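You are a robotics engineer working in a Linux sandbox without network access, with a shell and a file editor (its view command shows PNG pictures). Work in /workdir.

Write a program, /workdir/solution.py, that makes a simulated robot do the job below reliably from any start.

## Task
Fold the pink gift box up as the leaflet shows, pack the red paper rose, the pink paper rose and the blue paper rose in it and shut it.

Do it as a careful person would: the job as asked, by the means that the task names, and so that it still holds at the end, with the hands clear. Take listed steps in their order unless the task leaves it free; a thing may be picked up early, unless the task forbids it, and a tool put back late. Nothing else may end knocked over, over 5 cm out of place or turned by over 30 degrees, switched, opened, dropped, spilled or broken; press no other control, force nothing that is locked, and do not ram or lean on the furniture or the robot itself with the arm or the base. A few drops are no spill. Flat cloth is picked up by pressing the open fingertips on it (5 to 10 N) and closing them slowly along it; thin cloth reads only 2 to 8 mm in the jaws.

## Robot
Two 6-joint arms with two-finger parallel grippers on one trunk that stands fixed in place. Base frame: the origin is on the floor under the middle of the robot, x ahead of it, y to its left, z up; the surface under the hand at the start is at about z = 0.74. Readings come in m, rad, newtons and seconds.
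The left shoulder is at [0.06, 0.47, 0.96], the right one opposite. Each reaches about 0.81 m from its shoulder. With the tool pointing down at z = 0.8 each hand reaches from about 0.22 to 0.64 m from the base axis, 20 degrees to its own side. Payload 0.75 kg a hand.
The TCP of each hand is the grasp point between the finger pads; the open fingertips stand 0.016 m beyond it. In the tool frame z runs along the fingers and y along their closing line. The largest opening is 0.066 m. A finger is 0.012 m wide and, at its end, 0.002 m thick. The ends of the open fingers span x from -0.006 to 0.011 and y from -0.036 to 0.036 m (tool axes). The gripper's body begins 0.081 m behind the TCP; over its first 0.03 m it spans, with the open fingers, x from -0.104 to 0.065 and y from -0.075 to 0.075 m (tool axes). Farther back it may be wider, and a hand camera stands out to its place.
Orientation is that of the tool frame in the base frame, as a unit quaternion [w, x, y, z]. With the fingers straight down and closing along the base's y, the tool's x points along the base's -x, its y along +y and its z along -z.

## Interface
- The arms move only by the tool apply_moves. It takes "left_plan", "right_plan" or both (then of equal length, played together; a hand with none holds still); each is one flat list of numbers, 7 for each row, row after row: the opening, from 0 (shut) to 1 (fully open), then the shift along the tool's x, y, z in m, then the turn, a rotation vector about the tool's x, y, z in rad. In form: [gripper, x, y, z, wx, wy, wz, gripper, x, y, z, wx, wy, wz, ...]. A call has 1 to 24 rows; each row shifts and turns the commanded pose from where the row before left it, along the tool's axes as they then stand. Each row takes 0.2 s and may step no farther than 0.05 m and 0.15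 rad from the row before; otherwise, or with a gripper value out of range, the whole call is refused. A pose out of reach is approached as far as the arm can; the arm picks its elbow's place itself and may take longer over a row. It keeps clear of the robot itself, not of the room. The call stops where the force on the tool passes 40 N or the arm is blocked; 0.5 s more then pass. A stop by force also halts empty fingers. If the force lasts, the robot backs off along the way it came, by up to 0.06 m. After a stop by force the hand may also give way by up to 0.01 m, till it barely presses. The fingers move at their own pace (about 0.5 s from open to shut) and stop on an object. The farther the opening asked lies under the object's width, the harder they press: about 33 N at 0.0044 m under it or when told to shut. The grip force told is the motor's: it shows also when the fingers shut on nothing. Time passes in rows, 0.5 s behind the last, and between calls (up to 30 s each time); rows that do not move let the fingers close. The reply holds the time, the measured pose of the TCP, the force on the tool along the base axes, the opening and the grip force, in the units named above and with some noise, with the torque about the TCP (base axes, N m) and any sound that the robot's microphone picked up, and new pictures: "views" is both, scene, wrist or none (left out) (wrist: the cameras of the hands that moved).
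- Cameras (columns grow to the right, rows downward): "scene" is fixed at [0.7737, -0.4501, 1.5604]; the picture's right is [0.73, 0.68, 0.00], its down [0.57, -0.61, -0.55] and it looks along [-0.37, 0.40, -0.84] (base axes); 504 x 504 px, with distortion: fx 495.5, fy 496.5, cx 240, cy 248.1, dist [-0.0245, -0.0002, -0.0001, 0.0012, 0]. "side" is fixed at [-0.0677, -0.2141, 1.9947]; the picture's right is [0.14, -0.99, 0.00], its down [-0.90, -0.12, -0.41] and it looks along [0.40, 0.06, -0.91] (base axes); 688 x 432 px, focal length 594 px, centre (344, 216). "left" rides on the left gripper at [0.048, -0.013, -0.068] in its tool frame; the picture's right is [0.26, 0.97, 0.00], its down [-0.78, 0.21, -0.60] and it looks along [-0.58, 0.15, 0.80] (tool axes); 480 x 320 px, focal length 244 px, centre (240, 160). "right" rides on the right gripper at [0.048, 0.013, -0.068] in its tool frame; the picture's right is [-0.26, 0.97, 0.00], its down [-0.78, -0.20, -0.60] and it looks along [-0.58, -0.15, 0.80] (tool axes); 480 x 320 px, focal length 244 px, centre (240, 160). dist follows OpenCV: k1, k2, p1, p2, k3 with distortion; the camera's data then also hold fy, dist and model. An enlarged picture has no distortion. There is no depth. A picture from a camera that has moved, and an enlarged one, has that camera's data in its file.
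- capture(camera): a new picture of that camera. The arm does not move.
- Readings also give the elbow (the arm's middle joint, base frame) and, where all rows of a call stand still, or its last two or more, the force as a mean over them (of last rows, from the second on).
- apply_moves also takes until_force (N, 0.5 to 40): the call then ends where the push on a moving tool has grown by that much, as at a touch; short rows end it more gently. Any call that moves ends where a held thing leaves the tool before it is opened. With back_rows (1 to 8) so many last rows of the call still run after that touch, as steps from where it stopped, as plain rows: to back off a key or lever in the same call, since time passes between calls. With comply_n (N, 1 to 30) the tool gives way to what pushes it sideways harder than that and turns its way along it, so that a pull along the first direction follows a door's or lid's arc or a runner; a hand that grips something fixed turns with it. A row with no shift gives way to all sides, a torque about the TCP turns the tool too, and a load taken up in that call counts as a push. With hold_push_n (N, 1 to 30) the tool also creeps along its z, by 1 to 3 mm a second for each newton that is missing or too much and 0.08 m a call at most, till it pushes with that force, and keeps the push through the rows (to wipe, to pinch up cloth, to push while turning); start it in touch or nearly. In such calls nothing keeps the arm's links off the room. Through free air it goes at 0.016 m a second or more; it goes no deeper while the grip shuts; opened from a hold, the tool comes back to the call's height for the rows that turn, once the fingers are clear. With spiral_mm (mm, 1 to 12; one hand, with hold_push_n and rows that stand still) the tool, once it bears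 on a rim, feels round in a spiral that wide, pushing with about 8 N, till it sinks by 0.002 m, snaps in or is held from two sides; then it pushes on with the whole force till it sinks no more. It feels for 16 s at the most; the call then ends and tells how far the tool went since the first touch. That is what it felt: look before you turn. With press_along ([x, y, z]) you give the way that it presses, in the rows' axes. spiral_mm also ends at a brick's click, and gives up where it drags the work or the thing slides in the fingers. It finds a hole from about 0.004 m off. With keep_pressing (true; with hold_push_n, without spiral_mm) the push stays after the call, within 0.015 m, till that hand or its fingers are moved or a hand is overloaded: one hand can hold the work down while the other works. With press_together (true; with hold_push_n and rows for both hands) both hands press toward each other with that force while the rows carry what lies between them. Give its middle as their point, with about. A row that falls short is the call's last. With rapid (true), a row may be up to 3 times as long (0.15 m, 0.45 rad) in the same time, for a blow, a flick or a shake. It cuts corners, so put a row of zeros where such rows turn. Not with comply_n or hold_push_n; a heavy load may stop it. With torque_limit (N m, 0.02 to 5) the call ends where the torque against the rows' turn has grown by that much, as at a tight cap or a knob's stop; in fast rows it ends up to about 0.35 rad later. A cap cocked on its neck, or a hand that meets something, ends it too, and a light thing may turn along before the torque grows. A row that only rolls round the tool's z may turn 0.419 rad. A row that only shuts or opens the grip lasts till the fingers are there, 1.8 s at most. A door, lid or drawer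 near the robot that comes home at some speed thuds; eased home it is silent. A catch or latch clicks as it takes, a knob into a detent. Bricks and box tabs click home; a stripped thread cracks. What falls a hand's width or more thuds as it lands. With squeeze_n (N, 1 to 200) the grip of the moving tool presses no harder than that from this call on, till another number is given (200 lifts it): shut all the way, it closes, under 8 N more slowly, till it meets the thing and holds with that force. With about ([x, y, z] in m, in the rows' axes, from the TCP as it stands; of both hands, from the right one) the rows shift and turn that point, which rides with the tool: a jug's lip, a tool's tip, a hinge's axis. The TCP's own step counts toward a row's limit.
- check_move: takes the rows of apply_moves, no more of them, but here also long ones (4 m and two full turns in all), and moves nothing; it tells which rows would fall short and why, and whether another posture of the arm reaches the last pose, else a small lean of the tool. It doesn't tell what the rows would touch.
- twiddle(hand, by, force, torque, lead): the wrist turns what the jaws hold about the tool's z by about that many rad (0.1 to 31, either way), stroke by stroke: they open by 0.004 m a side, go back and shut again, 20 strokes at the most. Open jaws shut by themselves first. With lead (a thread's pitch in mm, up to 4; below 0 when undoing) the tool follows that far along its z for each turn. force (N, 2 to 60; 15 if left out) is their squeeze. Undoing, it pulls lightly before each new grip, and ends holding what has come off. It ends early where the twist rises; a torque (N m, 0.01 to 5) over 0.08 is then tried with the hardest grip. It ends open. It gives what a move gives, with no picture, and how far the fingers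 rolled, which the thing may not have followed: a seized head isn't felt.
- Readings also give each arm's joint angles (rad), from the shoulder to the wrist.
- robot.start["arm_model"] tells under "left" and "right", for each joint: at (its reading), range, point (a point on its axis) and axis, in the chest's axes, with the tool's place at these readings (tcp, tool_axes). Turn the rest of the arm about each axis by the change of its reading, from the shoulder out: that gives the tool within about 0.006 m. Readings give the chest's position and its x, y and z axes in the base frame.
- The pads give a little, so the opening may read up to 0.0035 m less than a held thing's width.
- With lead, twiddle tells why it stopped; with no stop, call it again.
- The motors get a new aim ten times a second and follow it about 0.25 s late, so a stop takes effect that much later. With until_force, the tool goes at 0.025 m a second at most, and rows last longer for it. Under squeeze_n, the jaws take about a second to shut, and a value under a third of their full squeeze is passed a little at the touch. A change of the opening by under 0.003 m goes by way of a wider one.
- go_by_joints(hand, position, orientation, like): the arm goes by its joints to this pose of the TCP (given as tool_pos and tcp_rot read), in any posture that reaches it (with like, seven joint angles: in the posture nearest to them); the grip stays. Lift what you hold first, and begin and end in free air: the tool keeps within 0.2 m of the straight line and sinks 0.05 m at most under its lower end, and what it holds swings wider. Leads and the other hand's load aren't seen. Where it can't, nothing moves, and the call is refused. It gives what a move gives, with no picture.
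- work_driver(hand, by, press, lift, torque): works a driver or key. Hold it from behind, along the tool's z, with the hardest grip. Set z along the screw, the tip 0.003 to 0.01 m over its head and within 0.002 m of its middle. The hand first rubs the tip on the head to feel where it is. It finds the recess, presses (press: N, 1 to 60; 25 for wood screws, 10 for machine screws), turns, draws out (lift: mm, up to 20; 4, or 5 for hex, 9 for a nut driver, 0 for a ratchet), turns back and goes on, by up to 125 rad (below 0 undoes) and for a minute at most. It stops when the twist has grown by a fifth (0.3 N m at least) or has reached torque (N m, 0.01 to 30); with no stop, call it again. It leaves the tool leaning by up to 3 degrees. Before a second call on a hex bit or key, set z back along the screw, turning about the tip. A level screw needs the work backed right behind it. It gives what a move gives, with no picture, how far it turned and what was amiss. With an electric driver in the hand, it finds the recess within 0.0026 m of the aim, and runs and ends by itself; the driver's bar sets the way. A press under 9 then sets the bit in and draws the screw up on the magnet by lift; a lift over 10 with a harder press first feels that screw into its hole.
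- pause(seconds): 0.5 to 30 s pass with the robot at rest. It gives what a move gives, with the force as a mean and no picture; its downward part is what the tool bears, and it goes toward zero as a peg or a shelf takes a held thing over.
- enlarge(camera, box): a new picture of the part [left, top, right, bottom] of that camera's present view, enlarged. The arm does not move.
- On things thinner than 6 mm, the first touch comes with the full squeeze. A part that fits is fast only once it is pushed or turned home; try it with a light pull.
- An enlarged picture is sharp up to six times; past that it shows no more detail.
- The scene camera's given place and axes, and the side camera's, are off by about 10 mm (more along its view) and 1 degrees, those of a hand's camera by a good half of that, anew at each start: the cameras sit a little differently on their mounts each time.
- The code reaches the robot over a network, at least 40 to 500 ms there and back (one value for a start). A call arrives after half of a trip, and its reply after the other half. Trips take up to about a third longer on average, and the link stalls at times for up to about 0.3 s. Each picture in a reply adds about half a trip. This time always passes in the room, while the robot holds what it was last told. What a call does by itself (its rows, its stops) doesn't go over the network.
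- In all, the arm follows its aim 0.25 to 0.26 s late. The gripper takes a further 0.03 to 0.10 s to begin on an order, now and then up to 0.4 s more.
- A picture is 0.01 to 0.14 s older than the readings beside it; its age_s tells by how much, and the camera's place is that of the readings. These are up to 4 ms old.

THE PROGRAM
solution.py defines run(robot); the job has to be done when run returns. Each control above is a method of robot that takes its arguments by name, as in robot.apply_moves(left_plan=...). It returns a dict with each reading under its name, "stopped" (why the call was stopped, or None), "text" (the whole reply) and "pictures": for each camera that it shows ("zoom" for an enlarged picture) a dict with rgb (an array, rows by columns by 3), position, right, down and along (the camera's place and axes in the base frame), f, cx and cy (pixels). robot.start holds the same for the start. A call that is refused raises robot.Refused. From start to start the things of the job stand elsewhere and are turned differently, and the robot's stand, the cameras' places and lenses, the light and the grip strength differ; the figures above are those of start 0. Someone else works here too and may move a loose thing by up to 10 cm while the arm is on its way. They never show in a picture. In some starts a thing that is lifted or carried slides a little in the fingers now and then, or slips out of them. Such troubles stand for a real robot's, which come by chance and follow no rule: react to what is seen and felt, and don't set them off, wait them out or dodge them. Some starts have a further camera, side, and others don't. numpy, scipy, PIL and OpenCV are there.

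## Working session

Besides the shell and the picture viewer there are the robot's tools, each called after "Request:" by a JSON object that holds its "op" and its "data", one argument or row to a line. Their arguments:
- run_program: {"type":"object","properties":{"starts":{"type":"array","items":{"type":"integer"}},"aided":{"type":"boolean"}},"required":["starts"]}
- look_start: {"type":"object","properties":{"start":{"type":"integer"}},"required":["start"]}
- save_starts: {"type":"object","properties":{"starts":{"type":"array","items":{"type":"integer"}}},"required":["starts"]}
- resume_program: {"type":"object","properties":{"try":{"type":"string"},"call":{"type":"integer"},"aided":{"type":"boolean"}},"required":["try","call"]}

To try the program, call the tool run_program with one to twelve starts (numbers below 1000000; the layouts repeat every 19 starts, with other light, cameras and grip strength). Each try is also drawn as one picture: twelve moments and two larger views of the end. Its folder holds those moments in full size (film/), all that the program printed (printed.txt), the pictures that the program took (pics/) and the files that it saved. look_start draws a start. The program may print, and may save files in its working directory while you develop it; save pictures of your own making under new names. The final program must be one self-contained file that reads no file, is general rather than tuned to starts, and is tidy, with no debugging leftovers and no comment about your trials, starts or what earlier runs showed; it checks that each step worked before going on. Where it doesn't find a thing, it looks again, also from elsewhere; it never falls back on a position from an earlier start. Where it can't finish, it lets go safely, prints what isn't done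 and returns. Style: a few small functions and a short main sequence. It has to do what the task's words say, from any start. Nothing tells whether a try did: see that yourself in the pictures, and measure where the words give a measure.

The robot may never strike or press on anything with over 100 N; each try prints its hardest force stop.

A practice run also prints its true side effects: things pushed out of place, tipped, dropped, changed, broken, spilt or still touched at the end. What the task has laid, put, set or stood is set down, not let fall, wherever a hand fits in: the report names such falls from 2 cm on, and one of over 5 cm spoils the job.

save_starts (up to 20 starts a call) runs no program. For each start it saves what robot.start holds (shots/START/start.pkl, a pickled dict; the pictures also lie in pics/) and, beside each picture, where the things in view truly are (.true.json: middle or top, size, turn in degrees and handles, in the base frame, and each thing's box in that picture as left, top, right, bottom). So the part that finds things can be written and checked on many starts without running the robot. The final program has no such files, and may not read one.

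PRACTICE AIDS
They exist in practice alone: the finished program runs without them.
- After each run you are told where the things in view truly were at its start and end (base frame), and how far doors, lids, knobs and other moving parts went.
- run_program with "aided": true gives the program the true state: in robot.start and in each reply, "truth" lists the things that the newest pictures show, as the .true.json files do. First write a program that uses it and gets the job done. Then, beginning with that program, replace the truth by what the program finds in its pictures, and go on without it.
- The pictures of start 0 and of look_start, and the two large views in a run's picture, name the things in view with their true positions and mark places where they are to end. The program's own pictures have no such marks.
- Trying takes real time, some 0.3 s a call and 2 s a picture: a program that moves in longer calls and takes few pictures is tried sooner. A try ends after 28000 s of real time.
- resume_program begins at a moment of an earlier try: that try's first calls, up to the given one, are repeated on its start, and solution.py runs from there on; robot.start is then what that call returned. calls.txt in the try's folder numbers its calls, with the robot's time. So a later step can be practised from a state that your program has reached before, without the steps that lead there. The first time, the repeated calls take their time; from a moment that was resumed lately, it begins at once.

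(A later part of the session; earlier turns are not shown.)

```bash
cd /workdir; wc -l dev/*.py; cat mk.sh; cat show.sh
```

```text
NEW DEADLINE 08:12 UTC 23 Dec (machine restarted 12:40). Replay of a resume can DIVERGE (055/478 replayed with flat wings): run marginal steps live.
run_program runs starts in PARALLEL (sim 1.45x faster than real); reply costs ~900 tokens per start. Small grip changes don't drop a held rose.
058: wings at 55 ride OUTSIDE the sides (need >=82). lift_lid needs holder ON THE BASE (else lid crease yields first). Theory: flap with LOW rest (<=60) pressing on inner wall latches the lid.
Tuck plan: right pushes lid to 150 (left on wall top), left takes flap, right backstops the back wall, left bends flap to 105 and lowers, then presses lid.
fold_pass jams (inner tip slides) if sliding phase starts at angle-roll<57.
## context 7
   186 dev/box.py
   159 dev/cal.py
    24 dev/cal1.py
    30 dev/cal2.py
   361 dev/core.py
   134 dev/dbg.py
     8 dev/e1.py
    12 dev/e10.py
    10 dev/e11.py
    13 dev/e12.py
    12 dev/e13.py
     4 dev/e14.py
    29 dev/e15.py
    10 dev/e16.py
    40 dev/e17.py
    24 dev/e18.py
     5 dev/e19.py
    22 dev/e2.py
    24 dev/e20.py
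     7 dev/e21.py
    11 dev/e22.py
    21 dev/e23.py
    16 dev/e24.py
    24 dev/e25.py
    21 dev/e26.py
    19 dev/e27.py
    18 dev/e3.py
    27 dev/e4.py
    18 dev/e5.py
    14 dev/e6.py
    29 dev/e7.py
    16 dev/e8.py
    16 dev/e9.py
    54 dev/fing.py
    98 dev/flat.py
   302 dev/fold.py
   302 dev/fold_062.py
     1 dev/full.py
    10 dev/kin0.py
    64 dev/lib.py
   307 dev/moves.py
    30 dev/moves0.py
    21 dev/ortho.py
   188 dev/roses.py
    10 dev/s1.py
   155 dev/steps.py
    19 dev/t1.py
    21 dev/t2.py
    26 dev/tt.py
    54 dev/vis0.py
    91 dev/vision.py
    11 dev/x.py
  3128 total
#!/bin/bash
# mk.sh experiment [run-number call]
cd /workdir; cat $(cat dev/PARTS) dev/dbg.py dev/$1.py > solution.py
if [ -n "$3" ]; then python3 - <<P
import pickle,glob
f=open(glob.glob('runs/$2/snaps.pkl')[0],'rb'); got=None
try:
    while True:
        d=pickle.load(f)
        if d['n']==$3: got=d
except EOFError: pass
assert got; pickle.dump(got,open('tmp/state.pkl','wb'))
P
echo "BLOB='$(base64 -w0 tmp/state.pkl)'" >> solution.py
fi
python3 -c "import ast;ast.parse(open('solution.py').read())"; python3 -m pyflakes solution.py 2>/dev/null | grep -v "redefinition\|imported but"
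#!/bin/bash
# show.sh RUN [grep pattern]  : logs of all starts of a run
cd /workdir; for R in runs/$1*; do echo "#### $R"; grep -E "${2:-.}" $R/log.txt | sed 's/  */ /g; s/\[ /[/g; s/\. / /g; s/\.\]/]/g'; grep -A40 Traceback $R/printed.txt | tail -5; done
```

```bash
cd /workdir; cat dev/core.py
```

```text
"""Folds the pink gift box as its leaflet shows, packs the three paper roses and shuts it."""
import re
from copy import copy
from itertools import product

import cv2
import numpy as np
from scipy.ndimage import distance_transform_edt, map_coordinates
from scipy.optimize import least_squares
from scipy.spatial.transform import Rotation

MM = 0.001
HANDS = {"left": 1, "right": -1}          # with the sign of their side
TABLE_Z = 0.74
FULL_OPENING = 0.066
TIP = np.array([3.2, 0.0, 16.0]) * MM     # middle of the shut fingertips, tool frame
DOWN = np.diag([-1.0, 1.0, -1.0])         # the tool's axes with the fingers straight down


class Failed(Exception):
    """A step could not be done."""


# ---------------------------------------------------------------- geometry

def turn(vector):
    """Rotation matrix of a rotation vector."""
    return cv2.Rodrigues(np.asarray(vector, float))[0]


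def turn_vector(matrix):
    return Rotation.from_matrix(matrix).as_rotvec()


def about(axis, degrees):
    """Rotation matrix about x, y or z (0, 1, 2)."""
    return turn(np.eye(3)[axis] * np.radians(degrees))


def frame(rotation=np.eye(3), origin=(0, 0, 0)):
    result = np.eye(4)
    result[:3, :3], result[:3, 3] = rotation, origin
    return result


def twist(six):
    return frame(turn(six[:3]), six[3:])


def untwist(pose):
    return np.r_[turn_vector(pose[:3, :3]), pose[:3, 3]]


def pivot(point, vector):
    """Frame that turns about an axis through a point."""
    rotation = turn(vector)
    return frame(rotation, point - rotation @ point)


def inverse(pose):
    return frame(pose[:3, :3].T, -pose[:3, :3].T @ pose[:3, 3])


def carry(pose, points):
    return np.asarray(points) @ pose[:3, :3].T + pose[:3, 3]


def unit(vectors):
    vectors = np.asarray(vectors, float)
    return vectors / (np.linalg.norm(vectors, axis=-1, keepdims=True) + 1e-12)


def gap(start, end):
    """Shift and turn (base axes) that lead from one pose to another."""
    return np.r_[end[:3, 3] - start[:3, 3], turn_vector(end[:3, :3] @ start[:3, :3].T)]


def heading(degrees):
    return np.array([np.cos(np.radians(degrees)), np.sin(np.radians(degrees))])


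def planar(x, y, angle=0.0):
    """Frame on the table."""
    return frame(turn([0, 0, angle]), (x, y, TABLE_Z))


def hand_pose(ground, point, lean=(0, 0), spin=0):
    """Fingertip pose at a point (mm) of a frame on the table; the wrist leans toward its X and Y by these degrees."""
    tilt = turn(np.radians([-lean[1], lean[0], 0]))
    return ground @ frame(tilt @ about(2, spin) @ DOWN, np.array(point, float) * MM)


def camera_frame(picture):
    axes = Rotation.from_matrix(np.c_[picture["right"], picture["down"], picture["along"]])
    return frame(axes.as_matrix(), picture["position"])


def lifted(pose, height):
    return frame(origin=(0, 0, height)) @ pose


def at_least(pose, height):
    """The pose, lifted to this height over the table if it is lower."""
    return lifted(pose, max(0, TABLE_Z + height - pose[2, 3]))


def nudged(pose, six):
    return frame(turn(six[3:]) @ pose[:3, :3], pose[:3, 3] + six[:3])


# ---------------------------------------------------------------- arms

STIFFNESS = np.array([50.0, 320, 240, 45, 110, 20])          # of the joints, N m per rad
STICTION = np.array([2.5, 12, 5.5, 3, 5, 3]) * 1e-3          # by how much a moving joint trails, rad
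MOST_TRIM = np.repeat([0.008, 0.02], 3)
NO_PUSH = np.zeros(6)


def pressing(force, along=(0, 0)):
    return np.r_[along, -force, 0, 0, 0.0]


class Arm:
    """Kinematics of one arm. Its poses are those of the point between the fingertips."""

    def __init__(self, start, name):
        model = start["arm_model"][name]
        self.name = name
        self.used = [i for i, (low, high) in enumerate(model["range"]) if high > low]
        chest = np.array(start["chest position"])
        self.points = np.array(model["point"])[self.used] + chest
        self.axes = unit(np.array(model["axis"])[self.used])
        self.zero = np.array(model["at"])[self.used]
        self.limits = np.array(model["range"])[self.used] + [0.06, -0.06]
        axes = Rotation.from_matrix(np.array(model["tool_axes"]).T).as_matrix()
        self.home = frame(axes, model["tcp"] + chest) @ frame(origin=TIP)
        self.errors = np.zeros(18)      # of the joints' zeros, the arm's foot and the camera's mount
        self.read(start)
        self.rest()
        self.aim = frame(DOWN, self.reading[:3, 3])
        self.camera = inverse(self.reading) @ camera_frame(start["pictures"][name])
        self.grip = min(1.0, self.opening / FULL_OPENING)

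    def read(self, reply):
        w, x, y, z = reply[self.name + "_tcp_rot"]
        tool = frame(Rotation.from_quat([x, y, z, w]).as_matrix(), reply[self.name + "_tool_pos"])
        self.reading = tool @ frame(origin=TIP)
        self.joints = np.array(reply[self.name + "_joint angles"])[self.used]
        self.opening, self.squeeze = reply[self.name + "_opening"], reply[self.name + "_gripper_force"]
        self.load = np.r_[reply[self.name + "_force"], reply[self.name + "_wrist_torque"]]

    def rest(self):
        """The commanded pose has become the measured one."""
        self.aim, self.goal, self.push = self.reading, self.pose, NO_PUSH
        self.planned, self.heading, self.trim = self.solve(self.reading, self.joints), np.zeros(6), np.zeros(6)

    def learn(self, miss):
        """Later moves make up for this miss (shift and turn from the goal)."""
        trim = np.clip(self.trim - miss, -MOST_TRIM, MOST_TRIM)
        miss, self.trim = self.trim - trim, trim
        self.goal = nudged(self.goal, miss)
        self.planned = self.reach(self.goal, self.planned)[1]

    def correct(self, errors):
        self.errors = errors
        self.goal = self.true_pose(self.planned)

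    def links(self, joints):
        result = [np.eye(4)]
        for point, axis, angle in zip(self.points, self.axes, joints - self.zero):
            result.append(result[-1] @ pivot(point, axis * angle))
        return result

    def correction(self, joints, errors=None):
        """Frame that takes what is read at these joint angles to where it truly is."""
        errors = self.errors if errors is None else errors
        foot = frame(origin=self.points[1]) @ twist(errors[6:12]) @ frame(origin=-self.points[1])
        return foot @ self.links(joints + errors[:6])[-1] @ inverse(self.links(joints)[-1])

    @property
    def pose(self):
        return self.correction(self.joints) @ self.reading

    def forward(self, joints):
        """The pose at these joint angles, and its slope."""
        links = self.links(joints)
        pose = links[-1] @ self.home
        axes = np.array([link[:3, :3] @ axis for link, axis in zip(links, self.axes)])
        points = np.array([carry(link, point) for link, point in zip(links, self.points)])
        return pose, np.c_[np.cross(axes, pose[:3, 3] - points), axes].T

    def true_pose(self, joints):
        return self.correction(joints) @ self.forward(joints)[0]

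    def solve(self, pose, joints):
        """Joint angles near the given ones at which the arm reads this pose, or None."""
        for _ in range(40):
            now, slope = self.forward(joints)
            miss = gap(now, pose)
            if np.abs(miss).max() < 1e-4:
                return joints
            step = np.linalg.solve(slope.T @ slope + 1e-5 * np.eye(6), slope.T @ miss)
            joints = np.clip(joints + step / max(1, np.abs(step).max() / 0.3), *self.limits.T)
        return joints if np.abs(miss).max() < 1e-3 else None

    def reach(self, pose, joints):
        """What the arm reads at a true pose, and its joint angles there."""
        for _ in range(2):
            reading = inverse(self.correction(joints)) @ pose
            joints = self.solve(reading, joints)
            if joints is None:
                raise Failed(f"the {self.name} arm does not reach {np.round(pose[:3, 3], 3)}")
        return reading, joints

    def posture(self, pose, near=None):
        """Joint angles for a true pose, near the given ones or with the wrist untwisted; None if it is out of reach."""
        try:
            return self.reach(pose, np.r_[self.planned[:3], 0, 1, 0] if near is None else near)[1]
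        except Failed:
            return None

    def row(self, pose, grip, push):
        """Plans a row to a true pose, allowing for the joints' friction and for how they give under the push."""
        reading, joints = self.reach(pose, self.planned)
        change = 0.6 if push[2] < -15 else 2
        self.heading = np.clip(self.heading + np.clip((joints - self.planned) / 0.002, -change, change), -1, 1)
        slope = self.forward(joints)[1]
        friction = np.linalg.solve(slope @ slope.T + 1e-6 * np.eye(6), slope @ (STICTION * STIFFNESS * self.heading))
        friction[2] *= np.clip(1 + push[2] / 15, 0, 1)
        aim = nudged(reading, slope @ (slope.T @ (friction + push) / STIFFNESS) + self.trim)
        move = untwist(frame(origin=TIP) @ inverse(self.aim) @ aim @ frame(origin=-TIP))
        move /= max(1, np.linalg.norm(move[:3]) / 0.149, np.linalg.norm(move[3:]) / 0.049)
        self.aim = self.aim @ frame(origin=-TIP) @ twist(move) @ frame(origin=TIP)
        self.goal, self.grip, self.push, self.planned = pose, grip, push, joints
        return [float(np.clip(grip, 0, 1)), *move[3:], *move[:3]]


class Rig:
    """Moves the arms along true poses and takes pictures with true camera poses."""

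    def __init__(self, robot):
        self.robot = robot
        self.arms = {hand: Arm(robot.start, hand) for hand in HANDS}
        self.reply = robot.start

    def note(self, reply):
        self.reply = reply
        for arm in self.arms.values():
            arm.read(reply)

    def rows(self, paths, step, swing):
        """Cuts paths of (pose, grip, push) into rows, each with the arm's state after it and its leg of the path."""
        arms = {hand: copy(self.arms[hand]) for hand in paths}
        rows = {hand: [] for hand in paths}
        for leg, goals in enumerate(zip(*paths.values())):
            starts = [copy(arm) for arm in arms.values()]
            ways = [gap(start.goal, goal[0]) for start, goal in zip(starts, goals)]
            count = int(max(max(np.linalg.norm(way[:3]) / step, np.linalg.norm(way[3:]) / swing,
                                np.linalg.norm(goal[2][:3] - start.push[:3]) / 8)
                            for start, way, goal in zip(starts, ways, goals)) + 0.95) or 1
            for hand, start, way, (_, grip, push) in zip(paths, starts, ways, goals):
                for share in np.arange(1, count + 1) / count:
                    row = arms[hand].row(nudged(start.goal, way * share), start.grip + (grip - start.grip) * share,
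                                         start.push + (push - start.push) * share)
                    rows[hand].append((row, copy(arms[hand]), leg))
        for hand in paths:      # the fingers are quicker than the arm: they keep a row behind
            grips = [self.arms[hand].grip] + [row[0] for row, _, _ in rows[hand]]
            for grip, (row, _, _) in zip(grips, rows[hand][:-1]):
                row[0] = grip
        return rows

    def move(self, paths, step=0.03, swing=0.1, **options):
        """Plays the paths together. Tells whether they ran to their end."""
        rows = self.rows(paths, step, swing)
        for first in range(0, len(next(iter(rows.values()))), 24):
            parts = {hand: rows[hand][first:first + 24] for hand in rows}
            plans = {hand + "_plan": [float(x) for row, *_ in part for x in row] for hand, part in parts.items()}
            reply = self.robot.apply_moves(**plans, **options)
            short = re.search(r"out of reach.*?row (\d+)", reply["text"])
            stop = re.search(r"in row (\d+)", reply["stopped"] or "") or short
            for hand, part in parts.items():
                row, state, leg = part[min(int(stop[1]), len(part)) - 1 if stop else -1]
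                vars(self.arms[hand]).update(vars(state), grip=row[0])
            self.note(reply)
            if reply["stopped"]:
                self.recover([hand for hand in HANDS if hand not in paths])
            if reply["stopped"] or short:
                self.stop, self.leg = reply["stopped"] or "", leg
                return False
        return True

    def recover(self, idle):
        """A stop lets both arms rest where they are; an idle hand that was pressing presses again."""
        pushes = {hand: self.arms[hand].push for hand in idle}
        for arm in self.arms.values():
            arm.rest()
        for hand, push in pushes.items():
            if push.any():
                self.go(hand, self.arms[hand].pose, push=push)

    def follow(self, hand, path, **options):
        """Like move, but goes on where the call ended only because the card no longer pressed on the fingers."""
        for _ in range(5):
            if self.move({hand: path}, **options):
                return True
            if "left the tool" not in self.stop:
                break
            pose, _, push = path[self.leg]
            path = [(pose, self.arms[hand].grip, push)] + path[self.leg:]
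        return False

    def go(self, hand, *poses, grip=None, push=NO_PUSH, **options):
        grip = self.arms[hand].grip if grip is None else grip
        return self.move({hand: [(pose, grip, push) for pose in poses]}, **options)

    def fly(self, hand, *poses, **options):
        """A move through free air, which also tells how far the arm hangs off its goal."""
        arm = self.arms[hand]
        if self.go(hand, *poses, **options):
            arm.learn(gap(arm.goal, arm.pose))

    def hop(self, hand, pose, height=0.075, **options):
        """Up to this height over the table or more, across (by way of the joints if the wrist has far to turn) and down."""
        arm = self.arms[hand]
        for level in np.linspace(max(height, arm.goal[2, 3] - TABLE_Z, pose[2, 3] - TABLE_Z), height, 4):
            start, end = at_least(arm.goal, level), at_least(pose, level)
            first, last = arm.posture(start, arm.planned), arm.posture(end)
            if first is not None and last is not None:
                break
        else:
            raise Failed(f"the {hand} arm does not reach {np.round(end[:3, 3], 3)}")
        between = [arm.true_pose(joints) for joints in np.linspace(first, last, 6)[1:-1]] if np.abs(last - first)[3:].max() > 1 else []
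        if np.abs(gap(start, end)).max() > 0.02:
            self.fly(hand, start, *(at_least(middle, level - 0.01) for middle in between), end, **options)
        if np.abs(gap(arm.goal, pose)).max() > 0.002:
            self.fly(hand, pose, **options)

    def park(self, hand):
        self.hop(hand, frame(DOWN, (0.3, 0.36 * HANDS[hand] - 0.06, 0.98)), grip=1, squeeze_n=200)

    def insist(self, goals, leads):
        """Brings the hands to their goals against a force that yields: each aim leads its hand by as much as that lags."""
        for _ in range(4):
            self.move({hand: [(frame(origin=leads[hand]) @ pose, *rest)] for hand, (pose, *rest) in goals.items()}, step=0.008)
            lags = {hand: gap(self.arms[hand].pose, goal[0])[:3] for hand, goal in goals.items()}
            if np.linalg.norm(list(lags.values()), axis=1).max() < 0.003:
                break
            for hand, lag in lags.items():
                leads[hand] = np.clip(leads[hand] + lag, -0.02, 0.02)

    def wait(self, seconds):
        self.note(self.robot.pause(seconds=seconds))

    def look(self, hand, point, distance, lean, spin=0, least=0.11):
        """Takes a picture that shows a point of the table just above the fingertips."""
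        arm = self.arms[hand]
        spot = carry(arm.camera, unit([0, -0.3, 1]) * distance * MM)
        pose = hand_pose(planar(*point[:2]), (0, 0, 0), lean, spin) @ frame(origin=-spot)
        self.hop(hand, at_least(pose, least), grip=1, squeeze_n=200)
        self.wait(0.6)
        return View(self.robot.capture(camera=hand)["pictures"][hand], arm)
```

```bash
cd /workdir; cat dev/vision.py dev/box.py dev/cal.py
```

```text
# ---------------------------------------------------------------- pictures

def disc(size):
    return cv2.getStructuringElement(cv2.MORPH_ELLIPSE, (size, size))


def thick(mask, size):
    """The parts of a mask that are at least this wide."""
    return cv2.morphologyEx(np.uint8(mask), cv2.MORPH_OPEN, disc(size))


class View:
    """A picture from a hand's camera."""

    def __init__(self, picture, arm):
        self.picture, self.arm, self.joints, self.opening = picture, arm, arm.joints, arm.opening
        self.rgb = picture["rgb"].astype(np.float32)
        self.given = camera_frame(picture)
        self.place()
        red, green, blue = np.moveaxis(cv2.GaussianBlur(self.rgb, (0, 0), 0.5), 2, 0)
        total = red + green + blue + 30
        self.pink, self.warm = (red + blue - 2 * green) / total, (red - blue) / total
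        self.brightness, self.redness = np.maximum(red, np.maximum(green, blue)), red + blue - 2 * green
        self.sort_pixels()

    def sort_pixels(self):
        """Marks the table, the card, and where it is known which of the two shows."""
        lit = self.brightness > 75
        self.table = lit & (self.warm > 0.08) & (self.warm < 0.32) & (self.pink < 0.02) & (self.pink > -0.12)
        card = lit & (self.pink > 0.05) & (self.pink < 0.3) & (self.warm > -0.04) & (self.warm < 0.2)
        other = cv2.dilate(thick(~self.table & ~card, 7), disc(7))
        _, parts = cv2.connectedComponents(1 - other)
        on_table = np.bincount(parts.ravel(), thick(self.table, 5).ravel()) > 100
        self.known = np.float32(on_table[parts] & (other == 0))
        low, high = (np.median(np.r_[self.pink[mask & (self.known > 0)], usual]) for mask, usual in ((self.table, -0.03), (card, 0.12)))
        self.card = np.float32(np.clip((self.pink - low) / (high - low) * 1.2 - 0.1, 0, 1)) * self.known
        self.small = {}

    def shrunk(self, shrink):
        if shrink not in self.small:
            size = tuple(np.array(self.card.shape[::-1]) // shrink)
            self.small[shrink] = [cv2.resize(image, size, interpolation=cv2.INTER_AREA) for image in (self.card, self.known)]
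        return self.small[shrink]

    def place(self, errors=None):
        """Sets the hand camera's true pose from what is known of its arm's errors."""
        errors = self.arm.errors if errors is None else errors
        self.pose = self.arm.correction(self.joints, errors) @ self.given @ twist(errors[12:])
        return self.pose

    def misses(self, points, found, normals, pose=None):
        return ((self.project(points, pose) - found) * normals).sum(axis=1)

    def project(self, points, pose=None):
        local = carry(inverse(self.pose if pose is None else pose), points)
        flat = local[..., :2] / np.maximum(local[..., 2:], 1e-3)
        lens = self.picture
        if "dist" in lens:
            k1, k2, p1, p2 = lens["dist"][:4]
            x, y = np.clip(flat[..., 0], -1.5, 1.5), np.clip(flat[..., 1], -1.5, 1.5)
            r2 = x * x + y * y
            flat = flat * (1 + k1 * r2 + k2 * r2 * r2)[..., None] + np.stack(
                [2 * p1 * x * y + p2 * (r2 + 2 * x * x), p1 * (r2 + 2 * y * y) + 2 * p2 * x * y], -1)
        return flat * [lens["f"], lens.get("fy", lens["f"])] + [lens["cx"] - 0.5, lens["cy"] - 0.5]

    def normals(self, points, along, inside, pose=None):
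        """Pixels of points on edges, and the edges' outward normals in the picture."""
        pixels = self.project(points, pose)
        tangent = unit(self.project(points + along * 1e-4, pose) - pixels)
        normal = np.c_[tangent[:, 1], -tangent[:, 0]]
        side = np.sign(((pixels - self.project(inside, pose)) * normal).sum(axis=1))
        return pixels, normal * side[:, None]


def sample(image, pixels, outside=np.nan, order=1):
    return map_coordinates(image, [pixels[..., 1], pixels[..., 0]], order=order, cval=outside)


def find_steps(image, pixels, normals, reach, blocked=None):
    """Where the image falls most steeply along each normal, and by how much."""
    offsets = np.arange(-reach - 2, reach + 2.01, 0.5)
    line = pixels[:, None] + normals[:, None] * offsets[None, :, None]
    values = sample(image, line)
    fall = np.nan_to_num(values[:, :-6] - values[:, 6:])
    if blocked is not None:
        fall *= sample(blocked, line[:, 3:-3], 1, 0) == 0
    index, best = np.arange(len(pixels)), fall[:, 1:-1].argmax(axis=1) + 1
    before, peak, after = (fall[index, best + k] for k in (-1, 0, 1))
    fine = 0.5 * np.clip(0.5 * (before - after) / (before - 2 * peak + after - 1e-6), -1, 1)
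    return pixels + normals * (offsets[3:-3][best] + fine)[:, None], peak * (np.minimum(before, after) > 0)


# ---------------------------------------------------------------- the box
# Its frame: origin under the middle of the base, Y toward the front wall, X toward the "far" side. Lengths in mm.

def mirrored(half):
    return half + [(-x, y) for x, y in half[::-1]]


# name: (parent, middle of its crease, direction away from the crease in degrees, outline on the flat blank)
PANELS = {
    "base": (None, (0, 0), 0, mirrored([(71.5, 76.5), (71.5, -76.5)])),
    "front wall": ("base", (0, 76.5), 90, mirrored([(72.7, 119.7), (72.7, 76.5)])),
    "wall top": ("front wall", (0, 119.7), 90, mirrored([(69, 126.4), (69, 119.7)])),
    "inner wall": ("wall top", (0, 126.4), 90,
                   mirrored([(22, 166.9), (23.3, 169.6), (55, 169.6), (56.6, 166.9), (66, 166.9), (69, 126.4)])),
    "back wall": ("base", (0, -76.5), -90, mirrored([(72, -76.5), (72, -120)])),
    "lid": ("back wall", (0, -120), -90, mirrored([(68, -120), (68, -262.7)])),
    "flap": ("lid", (0, -262.7), -90, mirrored([(62, -262.7), (50.5, -296.9)])),
}
SIDES = {"far": 1, "near": -1}
for side, sign in SIDES.items():
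    for name, parent, (x, y), outward, outline in (
            ("side", "base", (71.5, 0), 90 - 90 * sign, [(71.5, 73.3), (114.7, 73.3), (114.7, -73.3), (71.5, -73.3)]),
            ("front ear", side + " side", (93, 73.3), 90, [(74.7, 73.3), (74.7, 128.6), (102.7, 128.6), (112.6, 108.7), (112.6, 73.3)]),
            ("back ear", side + " side", (93, -73.3), -90, [(75, -73.3), (75, -123.3), (102.6, -123.3), (112.8, -103.5), (112.8, -73.3)]),
            ("wing", "lid", (68, -203), 90 - 90 * sign,
             [(68, -126), (74, -127.2), (84.3, -134.7), (94, -147.2), (102.4, -164.6), (102.4, -242.3), (68, -255.5)])):
        PANELS[f"{side} {name}"] = parent, (sign * x, y), outward, [(sign * x, y) for x, y in outline]
CARD = 2.5


def panel_frames(angles):
    """For each panel, the frame that takes it from the flat blank to its place (m)."""
    frames = {None: np.eye(4)}
    for name, (parent, point, outward, _) in PANELS.items():
        axis = np.r_[heading(outward - 90), 0]
        frames[name] = frames[parent] @ pivot(np.r_[point, CARD / 2] * MM, axis * np.radians(angles[name]))
    return np.array([frames[name] for name in PANELS])


class Blank:
    """The card's faces and cut edges, to draw them as a camera would see them."""

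    def __init__(self):
        outlines = [np.array(panel[3], float) for panel in PANELS.values()]
        self.map = np.full((600, 240), -1, np.int16)
        for index, outline in enumerate(outlines):
            cv2.fillPoly(self.map, [np.int32(8 * (outline + [120, 300]))], index, shift=3)
        self.faces = [(index, np.c_[outline, np.full(len(outline), z)] * MM)
                      for index, outline in enumerate(outlines) for z in (0, CARD)]
        cuts = []
        for index, outline in enumerate(outlines):
            for start, end in zip(outline, np.roll(outline, -1, 0)):
                out = unit(end - start)[::-1] * [1, -1] * np.sign(cv2.contourArea(np.float32(outline), True))
                stops = np.linspace(start, end, int(np.linalg.norm(end - start) / 10) + 2)
                cuts += [(index, np.array([[*a, 0], [*b, 0], [*b, CARD], [*a, CARD]]) * MM, [*out, 0])
                         for a, b in zip(stops, stops[1:]) if self.panel_at(((a + b) / 2 + 1.2 * out) * MM) < 0]
        self.owners, self.cuts, self.normals = map(np.array, zip(*cuts))

    def panel_at(self, points):
        column, row = np.moveaxis(np.clip(np.rint(points[..., :2] / MM) + [120, 300], 0, [239, 599]).astype(int), -1, 0)
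        return self.map[row, column]

    def placed_cuts(self, frames):
        return self.cuts @ frames[self.owners, :3, :3].transpose(0, 2, 1) + frames[self.owners, None, :3, 3]

    def cuts_in_sight(self, frames, eye):
        middles = self.placed_cuts(frames).mean(axis=1)
        seen = np.einsum("nij,nj,ni->n", frames[self.owners, :3, :3], self.normals, eye - middles) > 0
        for index, panel in enumerate(frames):
            start, ends = (carry(inverse(panel), points) - [0, 0, CARD / 2 * MM] for points in (eye, middles))
            share = start[2] / (start[2] - ends[:, 2] + 1e-9)
            seen &= ~((0 < share) & (share < 0.985) & (self.panel_at(start + share[:, None] * (ends - start)) == index))
        return seen

    def draw(self, view, camera, frames, shrink, cuts=None):
        """1 where the camera sees the card's pink faces. The camera's pose is in the box's frame."""
        fine = 3 if shrink == 1 else 4
        height, width = np.array(view.card.shape) // shrink
        canvas = np.zeros((height * fine, width * fine), np.uint8)

        def pixels(points):
            return np.int32(np.clip((view.project(points, camera) + 0.5) * fine / shrink - 0.5, -9000, 9000) * 16)
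        corners = pixels(np.concatenate([carry(frames[index], face) for index, face in self.faces]))
        for face in np.split(corners, np.cumsum([len(face) for _, face in self.faces])[:-1]):
            cv2.fillPoly(canvas, [face], 200, shift=4)
        for cut in pixels(self.placed_cuts(frames)[cuts]) if cuts is not None else ():
            cv2.fillConvexPoly(canvas, cut, 50, shift=4)
        return cv2.resize(canvas, (width, height), interpolation=cv2.INTER_AREA).astype(np.float32) / 200


BLANK = Blank()


class Match:
    """Compares a view with drawings of the box. The numbers are its place, the camera's error and the loose angles."""

    def __init__(self, view, place, angles, loose, play):
        self.view, self.angles, self.loose = view, angles, loose
        self.start = np.r_[place, np.zeros(6), [angles[name] for name in loose]]
        self.x = self.start.copy()
        self.spread = np.r_[0.1, 0.1, 1, np.repeat(play, 3), np.full(len(loose), 40)]
        levers = [{"back wall": 190, "lid": 140, "front wall": 70}.get(name, 40) for name in loose]
        self.steps = 0.5 * np.r_[MM, MM, 1 / 150, np.full(3, 1 / 250), MM, MM, 2 * MM, np.degrees(1) / np.array(levers)]

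    def scene(self, x):
        camera = inverse(planar(*x[:3])) @ self.view.pose @ twist(x[3:9])
        return camera, panel_frames({**self.angles, **dict(zip(self.loose, x[9:]))})

    def cuts(self, x, shrink):
        camera, frames = self.scene(x)
        return BLANK.cuts_in_sight(frames, camera[:3, 3]) if shrink <= 2 else None

    def misses(self, x, shrink, cuts):
        card, known = self.view.shrunk(shrink)
        drawn = BLANK.draw(self.view, *self.scene(x), shrink, cuts)
        return cv2.GaussianBlur(drawn * known - card, (0, 0), 1.1).ravel() * shrink

    def cost(self, x, shrink):
        return np.sum(self.misses(x, shrink, self.cuts(x, shrink)) ** 2) + np.sum(((x - self.start) / self.spread) ** 2)

    def refine(self, shrink, count=None):
        """Gauss-Newton steps on the first count numbers."""
        steps = np.diag(self.steps * shrink)[:count]
        for _ in range(8):
            cuts = self.cuts(self.x, shrink)
            slope = np.array([self.misses(self.x + step, shrink, cuts) - self.misses(self.x - step, shrink, cuts) for step in steps]) / 2
            weights = steps / self.spread
            self.information = slope @ slope.T
            change = np.linalg.solve(self.information + weights @ weights.T,
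                                     slope @ self.misses(self.x, shrink, cuts) + weights @ ((self.x - self.start) / self.spread))
            self.x = min((self.x - size * change @ steps for size in (0, 0.5, 1, 2, 4)), key=lambda x: self.cost(x, shrink))
            if np.abs(change).max() < 0.3:
                break

    def scan(self, shrink):
        """Tries every angle for each loose panel."""
        for index in range(9, len(self.x)):
            trials = [self.x + np.eye(len(self.x))[index] * (angle - self.x[index])
                      for angle in np.r_[self.x[index], np.arange(-20, 130, 5 * shrink * self.steps[index])]]
            self.x = min(trials, key=lambda x: self.cost(x, shrink))

    def search(self):
        """Tries places all over the table and keeps the best."""
        places = product(np.arange(0.22, 0.56, 0.04), np.arange(-0.34, 0.1, 0.04), np.radians(np.arange(-180, 180, 18)))
        results = []
        for self.x in sorted((np.r_[place, self.start[3:]] for place in places), key=lambda x: self.cost(x, 16))[:6]:
            self.refine(16, 3)
            self.refine(8, 3)
            results.append(self.x)
        self.x = min(results, key=lambda x: self.cost(x, 8))
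        return self

    def solve(self, finest=1):
        for shrink in (16, 8):
            self.refine(shrink, 3)
        for shrink in (4, 2):
            self.scan(shrink)
            self.refine(shrink)
        if finest == 1:
            self.refine(1)
        return self

    def misfit(self):
        """The share of the card in view that the drawing does not explain."""
        wrong = np.abs(self.misses(self.x, 2, self.cuts(self.x, 2))) > 0.8
        return (wrong.sum() + 1) / (self.view.shrunk(2)[0].sum() + 1)


class Box:
    """What is known of the box: its place on the table (x, y, turn) and the angles of its creases."""

    def __init__(self, place):
        self.place, self.angles = place, dict.fromkeys(PANELS, 0.0)

    @property
    def pose(self):
        return planar(*self.place)

    def points(self, place=None):
        """Points all over the card."""
        flat = np.argwhere(BLANK.map[::8, ::8] >= 0)[:, ::-1] * 8 - [120, 300]
        frames = panel_frames(self.angles)[BLANK.panel_at(flat * MM)]
        points = np.einsum("nij,nj->ni", frames[:, :3, :2], flat * MM) + frames[:, :3, 3]
        return carry(self.pose if place is None else planar(*place), points)


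# ---------------------------------------------------------------- calibration

def finger_edges(opening):
    """Points on the fingers' outlines, the edges' directions and points inside (tool frame)."""
    points, along, inside = [], [], []
    for sign in (1, -1):
        y = opening / 2 - 0.13 * MM
        top, low, outer = (np.array([x * MM, sign * (y + t * MM), 0.016]) for x, t in ((8.1, 0), (-1.76, 0), (8.1, 1.38)))
        lines = [(outer, np.array([0.217, sign * 0.391, -1]) * 0.03)]
        if opening > 0.02:
            lines += [(top, low - top), (low, np.array([-0.326, sign * 0.082, -1]) * 0.03)]
        for start, span in lines:
            for share in np.linspace(0.12, 0.88, 8):
                points.append(start + span * share)
                along.append(unit(span))
                inside.append([0.002, sign * (y + 0.004), 0])
    return np.array(points), np.array(along), np.array(inside)


def fit_edges(measure, count, spread, reaches):
    """Fits numbers to picture edges. measure(x, reach) gives a function from x to pixel misses.

    Returns the numbers, the information that the edges hold about them, and the misses."""
    x = np.zeros(count)
    for reach in reaches:
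        misses = measure(x, reach)
        fit = least_squares(lambda x: np.r_[misses(x), 0.3 * x / spread], x, loss="cauchy",
                            f_scale=max(0.5, reach / 5), x_scale=spread, max_nfev=12)
        x = fit.x
    slope = fit.jac[:-count]
    return x, slope.T @ slope / 0.5 ** 2, np.abs(fit.fun[:-count])


def whitener(information, play):
    """Weights for a measured pose that also has this much play."""
    covariance = np.linalg.inv(information + np.eye(len(play))) + np.diag(np.square(play))
    return np.linalg.cholesky(np.linalg.inv(covariance)).T


def measure_mount(views):
    """How the hand camera sits, from the outlines of the fingers, with weights."""
    camera = frame(origin=TIP) @ views[0].arm.camera

    def measure(x, reach):
        seen = []
        for view in views:
            points, along, inside = finger_edges(view.opening)
            pixels, normals = view.normals(points, along, inside, camera @ twist(x))
            found, strength = find_steps(-np.minimum(view.brightness, 170), pixels, normals, reach)
            seen.append((view, *(values[strength > 40] for values in (points, found, normals))))
        return lambda x: np.concatenate([view.misses(*edges, camera @ twist(x)) for view, *edges in seen])
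    mount, information, misses = fit_edges(measure, 6, np.repeat([0.006, 0.004], 3), (40, 30, 20, 12, 6, 3, 2))
    if len(misses) < 20 * len(views) or np.median(misses) > 0.5:
        raise Failed("the hand camera does not show the fingers as expected")
    return mount, whitener(information / len(views), np.full(6, 1e-4))


def outline_edges():
    """Points on the flat blank's outline, its direction there and points inside."""
    ends = BLANK.cuts[:, 2:]
    along = np.tile(unit(ends[:, 1] - ends[:, 0]), (2, 1))
    points = np.concatenate([ends[:, 0] * share + ends[:, 1] * (1 - share) for share in (0.3, 0.7)])
    normals = np.tile(BLANK.normals, (2, 1))
    free = np.all([BLANK.panel_at(points + normals * out * MM) < 0 for out in (4, 7, 10)], axis=0)
    return points[free], along[free], (points - 2 * MM * normals)[free]


def measure_camera(view, box):
    """The camera's pose in the frame of the flat blank, with weights; None if it does not show the blank."""
    view.place()
    match = Match(view, box.place, box.angles, [], (0.05, 0.03)).solve(finest=2)
    start = match.scene(match.x)[0]
    points, along, inside = outline_edges()
    redness = cv2.GaussianBlur(view.redness, (0, 0), 0.5)

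    def measure(x, reach):
        pixels, normals = view.normals(points, along, inside, start @ twist(x))
        found, strength = find_steps(redness, pixels, normals, reach, 1 - view.known)
        good = (strength > 30) & (carry(inverse(start), points)[:, 2] > 0.02)
        return lambda x: view.misses(points[good], found[good], normals[good], start @ twist(x))
    x, information, misses = fit_edges(measure, 6, np.repeat([0.06, 0.02], 3), (10, 6, 3, 2))
    if len(misses) < 50 or np.percentile(misses, 75) > 0.5:
        return None
    return start @ twist(x), whitener(information, np.repeat([0.002, 0.0006], 3))


def fit_arms(rig, box, views):
    """Fits both arms' errors and the blank's place to the pictures. Tells whether they all agree."""
    spread = np.tile(np.repeat([0.01, 0.02, 0.06, 0.005, 0.003, 0.005, 0.004], [3, 2, 1, 3, 3, 3, 3]), 2)
    mounts = {hand: measure_mount([view for view in views if view.arm.name == hand]) for hand in HANDS}
    seen = [(view, *camera) for view in views if (camera := measure_camera(view, box))]
    if min(sum(view.arm.name == hand for view, *_ in seen) for hand in HANDS) < 3:
        return False

    def misses(x):
        errors = dict(zip(HANDS, x[:36].reshape(2, 18)))
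        parts = [weights @ untwist(inverse(planar(*x[36:]) @ camera) @ view.place(errors[view.arm.name]))
                 for view, camera, weights in seen]
        parts += [weights @ (errors[hand][12:] - mount) for hand, (mount, weights) in mounts.items()]
        return np.concatenate(parts + [x[:36] / spread])
    fit = least_squares(misses, np.r_[np.zeros(36), box.place], loss="soft_l1", f_scale=2.5, x_scale=0.01)
    if fit.fun.std() > 3:
        return False
    for hand, errors in zip(HANDS, fit.x[:36].reshape(2, 18)):
        rig.arms[hand].correct(errors)
    for view in views:
        view.place()
    box.place = fit.x[36:]
    return True


# Y on the blank, distance, lean toward X and toward the hand's own side, spin away from that side
CALIBRATION_VIEWS = ((90, 330, 0, 20, 0), (110, 250, -10, 10, -20), (90, 260, -20, 40, -50), (60, 230, 10, 35, 20),
                     (100, 230, 0, 35, 60), (60, 260, 0, 20, 90), (60, 240, -10, 25, 150))


def calibrate(rig, box):
    """Learns from pictures of the flat blank where the hands truly are. Gives the pictures, or None."""
    views = []
    for hand, sign in HANDS.items():
        for y, distance, forward, aside, spin in CALIBRATION_VIEWS:
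            point = carry(box.pose, [0, (sign * y - 30) * MM, 0])
            try:
                views.append(rig.look(hand, point, distance, (forward, sign * aside), -sign * spin, least=0.125))
            except Failed:
                continue
        rig.park(hand)
    return views if fit_arms(rig, box, views) else None


def find_blank(rig):
    """Finds the flat blank and calibrates the arms on it. Gives the box and the pictures."""
    for hand, point in (("right", (0.37, -0.15)), ("left", (0.4, -0.05)), ("right", (0.3, -0.25)), ("right", (0.45, -0.1))):
        box = Box(np.r_[point, 0])
        match = Match(rig.look(hand, point, 440, (5, 10 * HANDS[hand])), box.place, box.angles, [], (0.02, 0.01))
        box.place = match.search().solve(finest=2).x[:3]
        rig.park(hand)
        if match.misfit() < 0.15 and (views := calibrate(rig, box)):
            return box, views
    raise Failed("the flat box was not found")


def observe(rig, box, hand, point, loose=(), distance=270, guesses=()):
    """Updates the box's place and the angles of the loose panels, for which there may be several guesses.

    Where the picture fits none, it looks again from elsewhere."""
    starts = [box.angles] + [{**box.angles, **dict(zip(loose, guess))} for guess in guesses]
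    for farther, forward, aside in ((0, 0, 12), (60, 8, 25), (130, -10, 15)):
        view = rig.look(hand, carry(box.pose, np.r_[point, 0] * MM), distance + farther, (forward, aside * HANDS[hand]))
        match = min((Match(view, box.place, angles, loose, (0.004, 0.0015)).solve() for angles in starts), key=lambda match: match.cost(match.x, 1))
        if match.misfit() > 0.02:
            match.search().solve()
        if match.misfit() < 0.02:
            box.place = match.x[:3]
            box.angles.update(zip(loose, match.x[9:]))
            return view
    raise Failed("the box does not look as expected")
```

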